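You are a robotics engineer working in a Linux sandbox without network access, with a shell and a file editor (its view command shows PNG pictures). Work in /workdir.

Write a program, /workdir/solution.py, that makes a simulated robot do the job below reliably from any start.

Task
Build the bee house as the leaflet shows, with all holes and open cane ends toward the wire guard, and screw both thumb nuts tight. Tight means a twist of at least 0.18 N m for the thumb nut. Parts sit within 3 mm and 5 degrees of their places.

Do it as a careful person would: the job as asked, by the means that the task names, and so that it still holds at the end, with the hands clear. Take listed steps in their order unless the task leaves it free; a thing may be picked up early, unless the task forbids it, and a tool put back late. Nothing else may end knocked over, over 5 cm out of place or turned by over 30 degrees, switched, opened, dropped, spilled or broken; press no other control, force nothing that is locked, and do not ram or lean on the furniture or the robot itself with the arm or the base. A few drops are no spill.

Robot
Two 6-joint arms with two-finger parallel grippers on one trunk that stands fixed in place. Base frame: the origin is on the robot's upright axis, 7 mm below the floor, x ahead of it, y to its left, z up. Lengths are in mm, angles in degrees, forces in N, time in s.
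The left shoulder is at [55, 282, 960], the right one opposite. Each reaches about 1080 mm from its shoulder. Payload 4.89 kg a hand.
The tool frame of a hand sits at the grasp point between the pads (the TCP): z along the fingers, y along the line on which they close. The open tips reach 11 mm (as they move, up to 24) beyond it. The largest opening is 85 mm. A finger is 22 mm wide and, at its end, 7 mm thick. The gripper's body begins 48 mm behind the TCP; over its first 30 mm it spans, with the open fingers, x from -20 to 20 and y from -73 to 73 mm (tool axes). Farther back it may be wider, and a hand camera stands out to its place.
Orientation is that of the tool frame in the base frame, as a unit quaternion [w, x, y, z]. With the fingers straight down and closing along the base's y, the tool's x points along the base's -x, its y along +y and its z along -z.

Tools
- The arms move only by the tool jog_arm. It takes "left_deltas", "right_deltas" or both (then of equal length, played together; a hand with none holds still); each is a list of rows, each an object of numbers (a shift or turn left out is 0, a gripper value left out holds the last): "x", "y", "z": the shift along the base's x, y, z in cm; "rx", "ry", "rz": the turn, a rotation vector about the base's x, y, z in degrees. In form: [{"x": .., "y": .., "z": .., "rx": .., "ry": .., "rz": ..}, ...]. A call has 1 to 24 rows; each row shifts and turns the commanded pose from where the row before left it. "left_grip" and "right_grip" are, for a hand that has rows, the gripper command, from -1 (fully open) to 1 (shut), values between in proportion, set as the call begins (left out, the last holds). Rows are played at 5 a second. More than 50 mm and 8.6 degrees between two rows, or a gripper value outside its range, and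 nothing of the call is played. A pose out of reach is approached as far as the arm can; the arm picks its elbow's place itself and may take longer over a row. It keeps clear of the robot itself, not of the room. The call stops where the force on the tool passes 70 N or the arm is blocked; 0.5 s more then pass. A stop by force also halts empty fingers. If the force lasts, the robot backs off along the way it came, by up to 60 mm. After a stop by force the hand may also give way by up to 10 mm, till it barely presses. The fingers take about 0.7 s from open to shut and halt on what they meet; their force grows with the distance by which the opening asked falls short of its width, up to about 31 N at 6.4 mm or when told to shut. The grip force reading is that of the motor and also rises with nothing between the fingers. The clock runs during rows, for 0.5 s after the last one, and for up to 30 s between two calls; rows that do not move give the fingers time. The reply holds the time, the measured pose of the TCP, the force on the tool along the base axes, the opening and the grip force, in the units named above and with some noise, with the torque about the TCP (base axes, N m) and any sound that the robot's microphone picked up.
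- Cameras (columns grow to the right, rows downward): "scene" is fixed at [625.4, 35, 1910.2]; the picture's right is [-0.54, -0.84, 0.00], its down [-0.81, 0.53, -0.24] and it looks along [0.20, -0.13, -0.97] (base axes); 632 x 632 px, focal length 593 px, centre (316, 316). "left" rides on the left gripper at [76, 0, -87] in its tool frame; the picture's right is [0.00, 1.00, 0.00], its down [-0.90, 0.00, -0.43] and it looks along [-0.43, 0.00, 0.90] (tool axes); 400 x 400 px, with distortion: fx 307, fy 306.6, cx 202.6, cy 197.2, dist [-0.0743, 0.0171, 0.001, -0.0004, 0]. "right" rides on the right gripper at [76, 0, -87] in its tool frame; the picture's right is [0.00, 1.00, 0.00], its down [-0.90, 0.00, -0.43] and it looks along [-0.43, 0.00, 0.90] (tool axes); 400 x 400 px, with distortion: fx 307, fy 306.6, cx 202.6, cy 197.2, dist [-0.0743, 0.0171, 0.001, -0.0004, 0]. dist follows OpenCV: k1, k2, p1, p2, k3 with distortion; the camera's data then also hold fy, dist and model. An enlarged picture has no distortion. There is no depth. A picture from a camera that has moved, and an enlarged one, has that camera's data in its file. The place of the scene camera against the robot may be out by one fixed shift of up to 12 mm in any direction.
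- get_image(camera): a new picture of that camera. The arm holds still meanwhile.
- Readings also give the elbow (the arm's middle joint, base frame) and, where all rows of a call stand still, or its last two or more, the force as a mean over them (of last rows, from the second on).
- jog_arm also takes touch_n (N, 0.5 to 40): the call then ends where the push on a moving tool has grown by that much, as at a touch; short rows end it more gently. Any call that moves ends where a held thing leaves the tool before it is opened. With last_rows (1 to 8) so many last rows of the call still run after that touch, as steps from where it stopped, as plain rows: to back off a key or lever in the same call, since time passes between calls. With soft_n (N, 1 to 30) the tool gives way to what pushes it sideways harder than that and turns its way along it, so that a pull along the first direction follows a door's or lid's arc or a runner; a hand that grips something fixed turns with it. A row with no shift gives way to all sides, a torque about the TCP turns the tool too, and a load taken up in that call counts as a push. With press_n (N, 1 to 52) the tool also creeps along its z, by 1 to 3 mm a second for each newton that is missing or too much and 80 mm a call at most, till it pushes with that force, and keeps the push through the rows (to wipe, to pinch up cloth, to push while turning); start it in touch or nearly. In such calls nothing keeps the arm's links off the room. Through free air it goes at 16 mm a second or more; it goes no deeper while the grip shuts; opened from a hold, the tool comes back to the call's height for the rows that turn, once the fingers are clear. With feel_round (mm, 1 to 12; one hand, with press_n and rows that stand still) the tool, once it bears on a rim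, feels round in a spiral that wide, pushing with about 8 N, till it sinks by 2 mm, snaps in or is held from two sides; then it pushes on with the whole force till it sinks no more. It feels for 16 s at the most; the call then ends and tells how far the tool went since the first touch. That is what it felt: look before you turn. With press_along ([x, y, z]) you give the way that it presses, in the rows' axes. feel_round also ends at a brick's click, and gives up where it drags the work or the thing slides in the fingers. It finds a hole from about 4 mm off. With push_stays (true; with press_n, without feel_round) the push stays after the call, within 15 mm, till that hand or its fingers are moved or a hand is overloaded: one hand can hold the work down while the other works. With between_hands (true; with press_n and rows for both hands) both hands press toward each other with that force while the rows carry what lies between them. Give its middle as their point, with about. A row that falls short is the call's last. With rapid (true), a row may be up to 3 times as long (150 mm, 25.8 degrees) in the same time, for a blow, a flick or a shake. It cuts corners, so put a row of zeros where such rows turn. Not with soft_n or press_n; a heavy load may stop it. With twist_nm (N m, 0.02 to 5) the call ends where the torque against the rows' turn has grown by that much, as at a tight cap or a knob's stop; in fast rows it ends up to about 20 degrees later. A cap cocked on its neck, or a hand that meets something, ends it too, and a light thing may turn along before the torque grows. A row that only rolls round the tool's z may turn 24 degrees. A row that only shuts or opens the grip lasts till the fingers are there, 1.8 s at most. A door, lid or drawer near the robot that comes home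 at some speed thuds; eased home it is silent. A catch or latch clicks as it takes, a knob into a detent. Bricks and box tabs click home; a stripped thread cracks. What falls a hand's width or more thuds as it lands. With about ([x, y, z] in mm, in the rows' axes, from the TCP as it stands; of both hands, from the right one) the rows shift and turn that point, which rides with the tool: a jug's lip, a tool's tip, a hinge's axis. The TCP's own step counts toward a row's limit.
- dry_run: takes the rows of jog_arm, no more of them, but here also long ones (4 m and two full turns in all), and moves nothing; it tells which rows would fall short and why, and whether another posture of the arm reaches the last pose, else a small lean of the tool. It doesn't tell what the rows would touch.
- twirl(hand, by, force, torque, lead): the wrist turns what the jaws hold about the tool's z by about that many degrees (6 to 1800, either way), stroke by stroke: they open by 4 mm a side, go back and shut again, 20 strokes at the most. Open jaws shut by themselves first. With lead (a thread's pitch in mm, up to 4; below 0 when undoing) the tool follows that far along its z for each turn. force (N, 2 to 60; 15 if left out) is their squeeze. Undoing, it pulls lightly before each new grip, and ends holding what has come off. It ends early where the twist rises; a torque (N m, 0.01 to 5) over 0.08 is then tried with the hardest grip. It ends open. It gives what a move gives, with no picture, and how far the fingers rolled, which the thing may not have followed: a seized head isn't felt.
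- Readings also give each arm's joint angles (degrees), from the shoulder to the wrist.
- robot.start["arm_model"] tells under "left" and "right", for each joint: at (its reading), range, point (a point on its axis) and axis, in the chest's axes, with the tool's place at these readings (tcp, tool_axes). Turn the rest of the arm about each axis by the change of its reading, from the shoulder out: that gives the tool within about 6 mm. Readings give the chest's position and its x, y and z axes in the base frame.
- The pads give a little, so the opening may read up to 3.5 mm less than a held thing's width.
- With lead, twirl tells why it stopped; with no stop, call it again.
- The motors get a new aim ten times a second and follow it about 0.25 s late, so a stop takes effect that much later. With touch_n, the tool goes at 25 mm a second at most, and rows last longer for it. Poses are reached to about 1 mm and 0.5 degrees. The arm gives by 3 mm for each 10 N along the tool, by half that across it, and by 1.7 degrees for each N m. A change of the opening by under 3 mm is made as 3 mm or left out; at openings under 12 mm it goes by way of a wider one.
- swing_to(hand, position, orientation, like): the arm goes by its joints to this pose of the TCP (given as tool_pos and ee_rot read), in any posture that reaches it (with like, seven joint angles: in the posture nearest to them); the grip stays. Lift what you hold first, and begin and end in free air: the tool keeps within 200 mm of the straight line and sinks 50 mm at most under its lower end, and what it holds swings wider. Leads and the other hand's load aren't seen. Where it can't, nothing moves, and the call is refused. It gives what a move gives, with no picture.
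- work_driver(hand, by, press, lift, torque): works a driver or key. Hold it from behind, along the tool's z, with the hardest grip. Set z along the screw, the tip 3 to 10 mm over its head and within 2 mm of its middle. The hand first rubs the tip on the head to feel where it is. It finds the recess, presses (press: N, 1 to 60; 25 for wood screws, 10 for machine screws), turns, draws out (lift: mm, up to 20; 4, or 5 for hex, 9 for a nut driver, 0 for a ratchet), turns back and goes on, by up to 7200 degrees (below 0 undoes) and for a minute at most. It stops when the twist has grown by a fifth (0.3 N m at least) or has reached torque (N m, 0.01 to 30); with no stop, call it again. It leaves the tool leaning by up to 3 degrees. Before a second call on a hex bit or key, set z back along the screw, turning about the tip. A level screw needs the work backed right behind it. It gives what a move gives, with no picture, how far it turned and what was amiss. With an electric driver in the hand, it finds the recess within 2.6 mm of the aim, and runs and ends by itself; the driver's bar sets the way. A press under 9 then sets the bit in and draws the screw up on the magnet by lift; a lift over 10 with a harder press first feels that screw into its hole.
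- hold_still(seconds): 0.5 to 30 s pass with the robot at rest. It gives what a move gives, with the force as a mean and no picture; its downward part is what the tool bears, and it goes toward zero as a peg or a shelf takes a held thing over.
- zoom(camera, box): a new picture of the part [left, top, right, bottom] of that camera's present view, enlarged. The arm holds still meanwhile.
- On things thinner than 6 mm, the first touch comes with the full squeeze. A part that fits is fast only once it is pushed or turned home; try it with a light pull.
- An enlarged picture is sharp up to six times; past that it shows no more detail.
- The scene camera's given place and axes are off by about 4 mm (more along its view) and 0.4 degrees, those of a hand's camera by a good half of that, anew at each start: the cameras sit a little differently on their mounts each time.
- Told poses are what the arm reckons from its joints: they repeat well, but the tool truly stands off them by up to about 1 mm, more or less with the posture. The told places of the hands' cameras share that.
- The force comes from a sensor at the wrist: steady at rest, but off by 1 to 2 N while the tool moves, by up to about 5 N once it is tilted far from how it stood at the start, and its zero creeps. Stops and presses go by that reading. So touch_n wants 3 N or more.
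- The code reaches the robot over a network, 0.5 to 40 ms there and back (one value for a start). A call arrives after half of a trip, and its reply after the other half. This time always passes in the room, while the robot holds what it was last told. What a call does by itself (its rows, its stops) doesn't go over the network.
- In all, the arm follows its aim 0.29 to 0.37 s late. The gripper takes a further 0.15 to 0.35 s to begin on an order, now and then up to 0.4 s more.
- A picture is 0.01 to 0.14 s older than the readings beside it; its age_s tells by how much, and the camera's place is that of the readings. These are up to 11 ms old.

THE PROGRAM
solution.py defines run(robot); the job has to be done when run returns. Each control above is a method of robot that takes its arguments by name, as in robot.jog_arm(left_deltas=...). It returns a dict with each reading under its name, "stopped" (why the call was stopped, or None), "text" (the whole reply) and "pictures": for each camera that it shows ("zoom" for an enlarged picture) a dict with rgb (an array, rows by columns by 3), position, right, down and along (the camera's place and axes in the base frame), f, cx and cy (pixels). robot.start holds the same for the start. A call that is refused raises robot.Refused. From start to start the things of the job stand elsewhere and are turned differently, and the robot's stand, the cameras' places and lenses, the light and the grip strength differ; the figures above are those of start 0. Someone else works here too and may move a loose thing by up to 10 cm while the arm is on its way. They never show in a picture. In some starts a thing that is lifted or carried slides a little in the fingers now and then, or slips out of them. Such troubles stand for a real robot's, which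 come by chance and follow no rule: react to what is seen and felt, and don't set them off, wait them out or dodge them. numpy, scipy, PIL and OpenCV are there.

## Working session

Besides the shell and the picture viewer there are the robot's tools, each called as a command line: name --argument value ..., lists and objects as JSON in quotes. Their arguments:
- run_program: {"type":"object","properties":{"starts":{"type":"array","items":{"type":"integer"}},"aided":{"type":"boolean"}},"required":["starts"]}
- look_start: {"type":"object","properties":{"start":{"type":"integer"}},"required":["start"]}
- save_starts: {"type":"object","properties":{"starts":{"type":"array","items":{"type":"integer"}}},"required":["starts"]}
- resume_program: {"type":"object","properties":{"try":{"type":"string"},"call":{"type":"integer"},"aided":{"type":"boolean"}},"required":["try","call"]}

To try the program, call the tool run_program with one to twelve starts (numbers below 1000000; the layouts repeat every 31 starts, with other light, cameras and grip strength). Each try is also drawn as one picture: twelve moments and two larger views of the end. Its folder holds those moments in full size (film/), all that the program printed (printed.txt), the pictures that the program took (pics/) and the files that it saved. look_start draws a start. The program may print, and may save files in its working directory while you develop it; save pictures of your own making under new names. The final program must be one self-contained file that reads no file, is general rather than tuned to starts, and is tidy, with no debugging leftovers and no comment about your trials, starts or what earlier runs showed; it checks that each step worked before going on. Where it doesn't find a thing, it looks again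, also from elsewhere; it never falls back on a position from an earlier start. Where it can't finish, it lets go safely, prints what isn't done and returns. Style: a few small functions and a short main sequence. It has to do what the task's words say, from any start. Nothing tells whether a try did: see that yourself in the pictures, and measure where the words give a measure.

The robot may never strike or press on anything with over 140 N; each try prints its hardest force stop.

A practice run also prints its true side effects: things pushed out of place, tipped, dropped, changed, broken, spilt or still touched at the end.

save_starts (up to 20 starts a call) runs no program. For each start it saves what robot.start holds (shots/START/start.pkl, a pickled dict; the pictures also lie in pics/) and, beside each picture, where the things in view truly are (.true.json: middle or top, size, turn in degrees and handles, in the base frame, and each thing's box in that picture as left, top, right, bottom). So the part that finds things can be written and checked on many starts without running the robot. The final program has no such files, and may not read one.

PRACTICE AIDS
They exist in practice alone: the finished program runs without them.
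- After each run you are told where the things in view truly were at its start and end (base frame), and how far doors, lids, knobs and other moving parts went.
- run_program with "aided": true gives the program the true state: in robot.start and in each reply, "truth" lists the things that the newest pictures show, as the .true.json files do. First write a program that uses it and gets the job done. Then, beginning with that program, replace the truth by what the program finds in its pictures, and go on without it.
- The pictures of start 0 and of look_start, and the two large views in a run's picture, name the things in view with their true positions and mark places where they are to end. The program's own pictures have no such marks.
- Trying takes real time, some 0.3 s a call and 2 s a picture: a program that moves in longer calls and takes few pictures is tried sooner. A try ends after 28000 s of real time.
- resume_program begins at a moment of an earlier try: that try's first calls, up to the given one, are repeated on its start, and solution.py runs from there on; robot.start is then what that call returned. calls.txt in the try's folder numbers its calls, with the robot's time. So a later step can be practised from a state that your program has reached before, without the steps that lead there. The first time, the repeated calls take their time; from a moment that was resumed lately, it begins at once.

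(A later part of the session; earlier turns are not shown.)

View /workdir/tmp/l1.png

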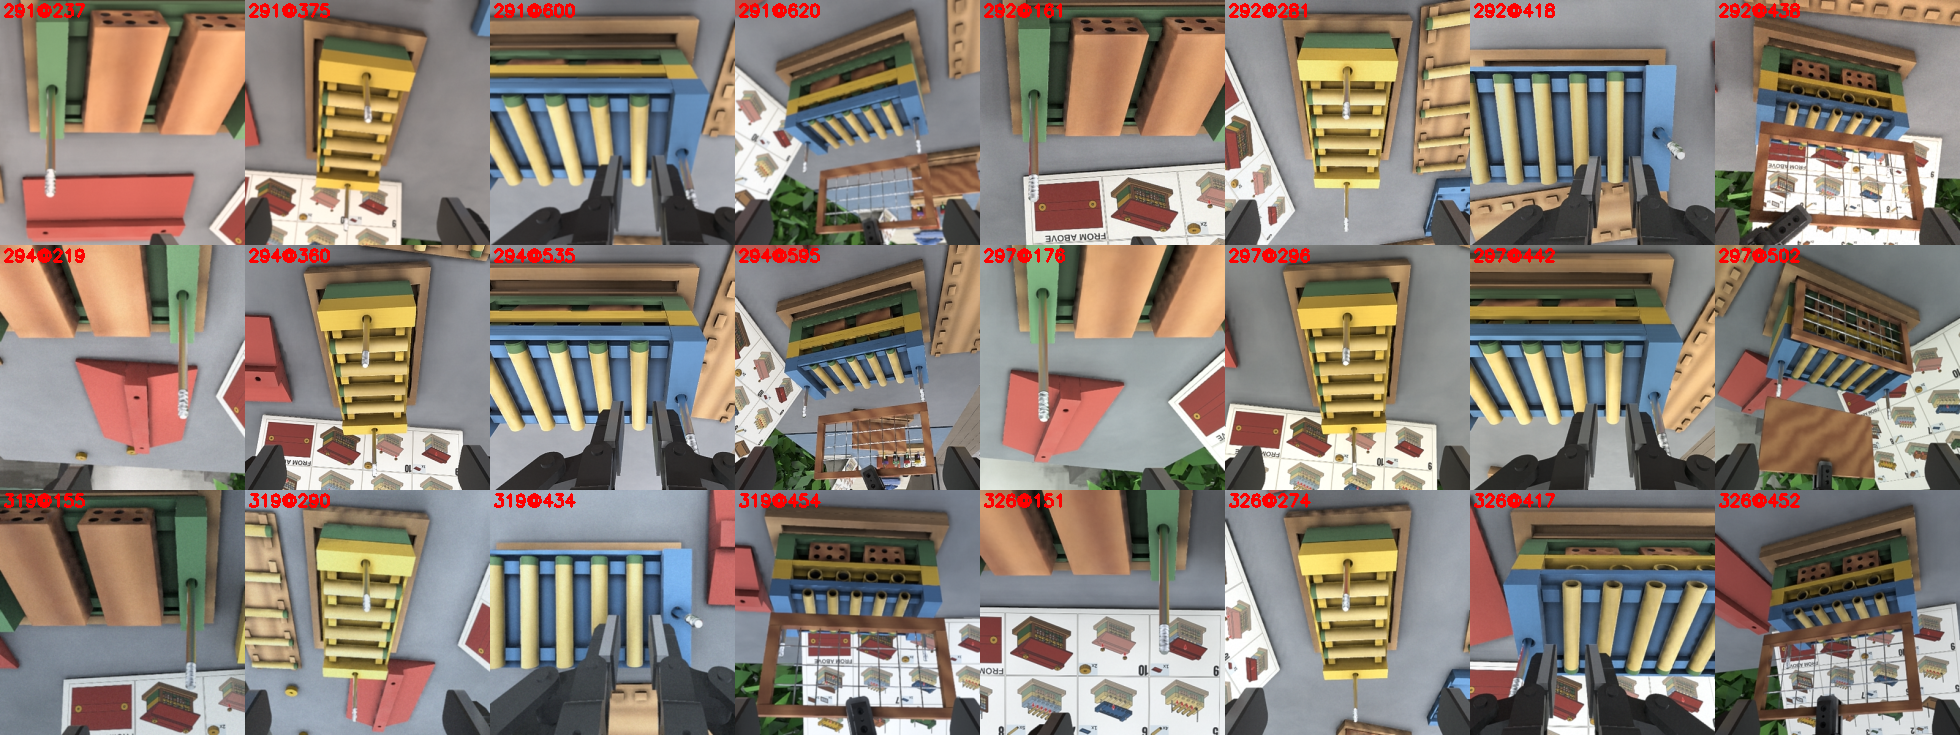

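View /workdir/tmp/l2.png

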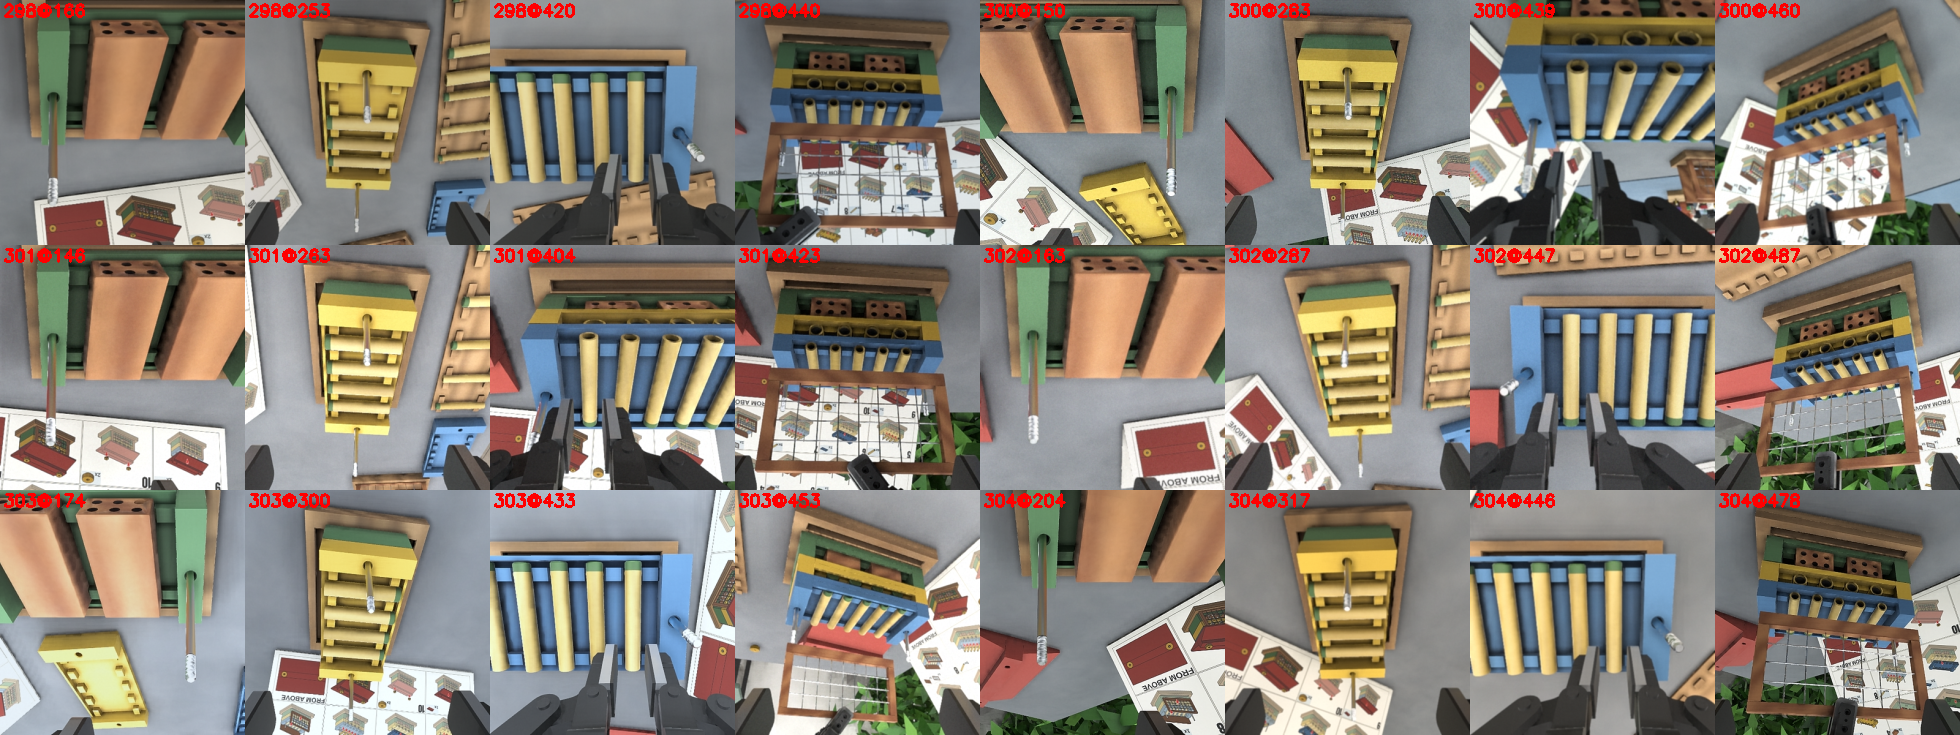

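View /workdir/tmp/a.png

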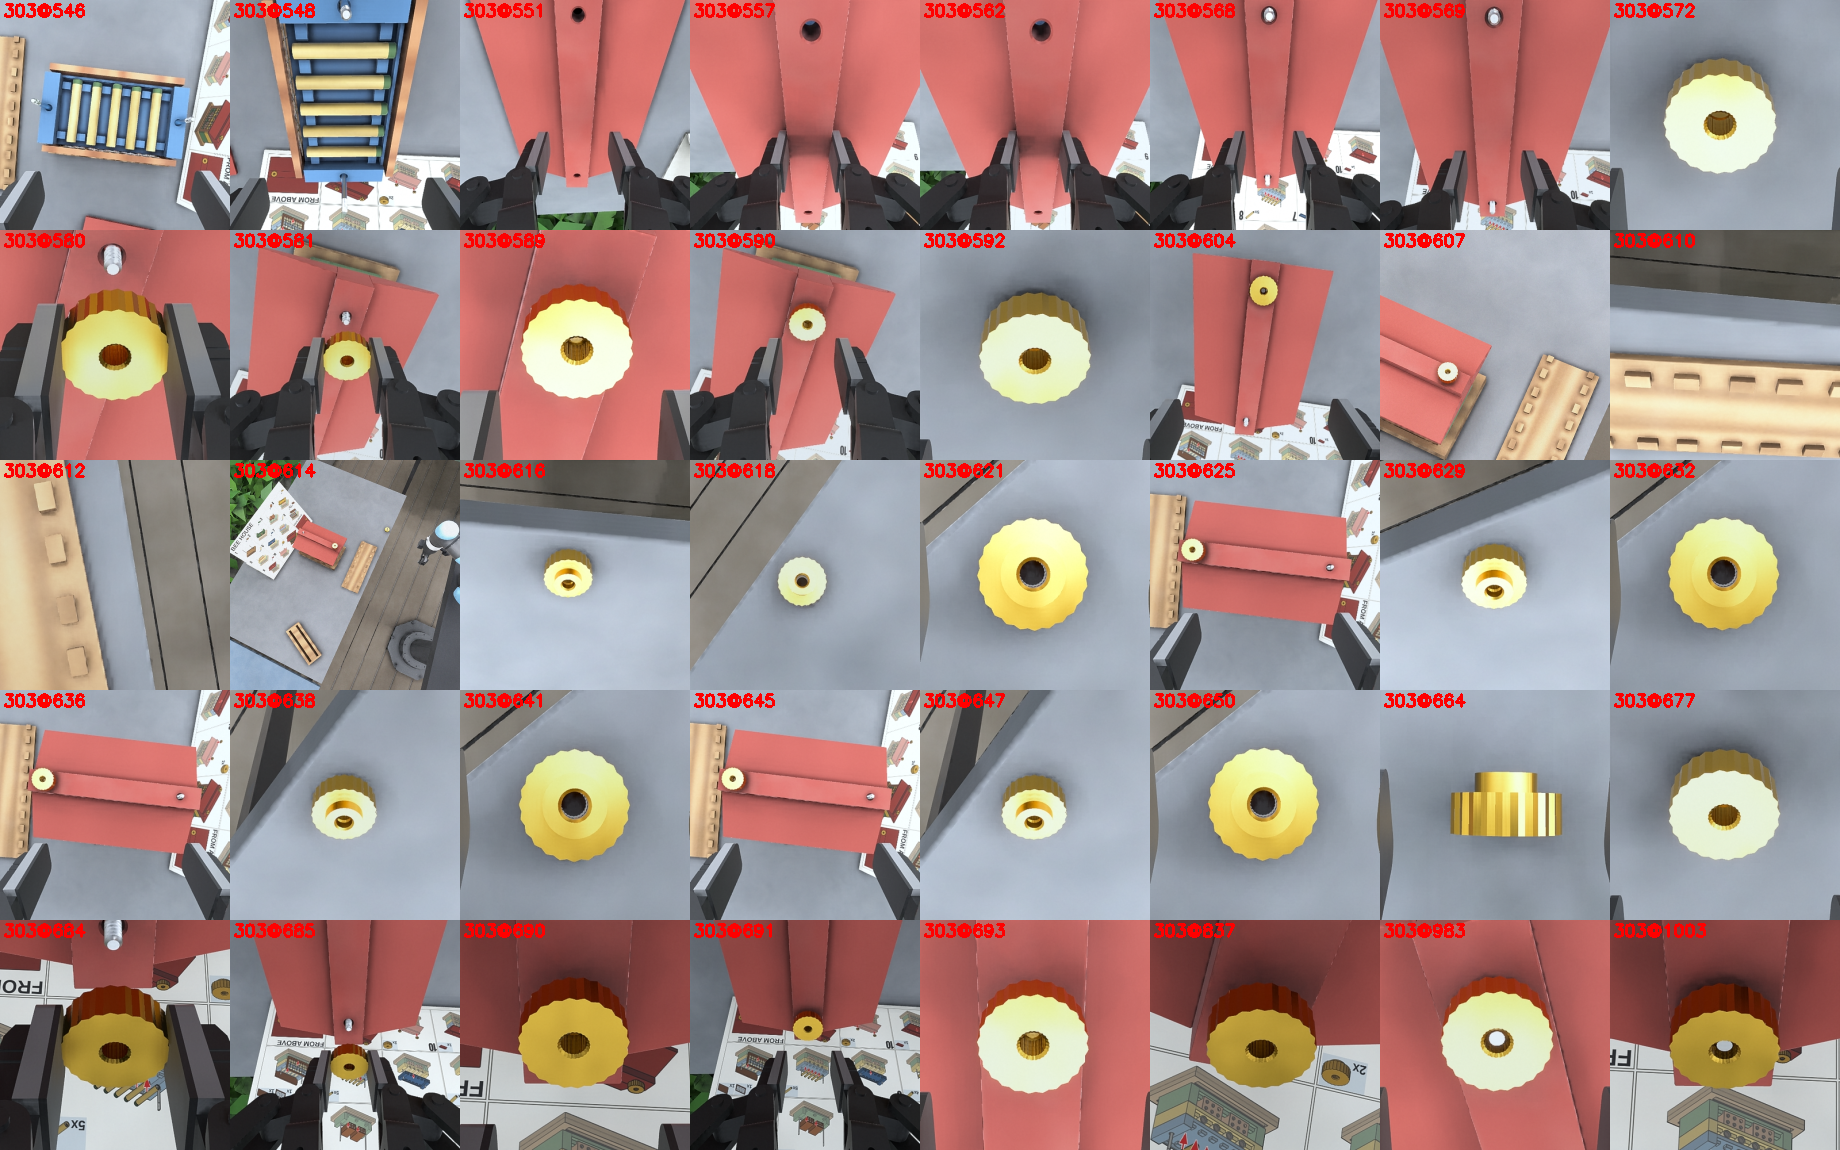

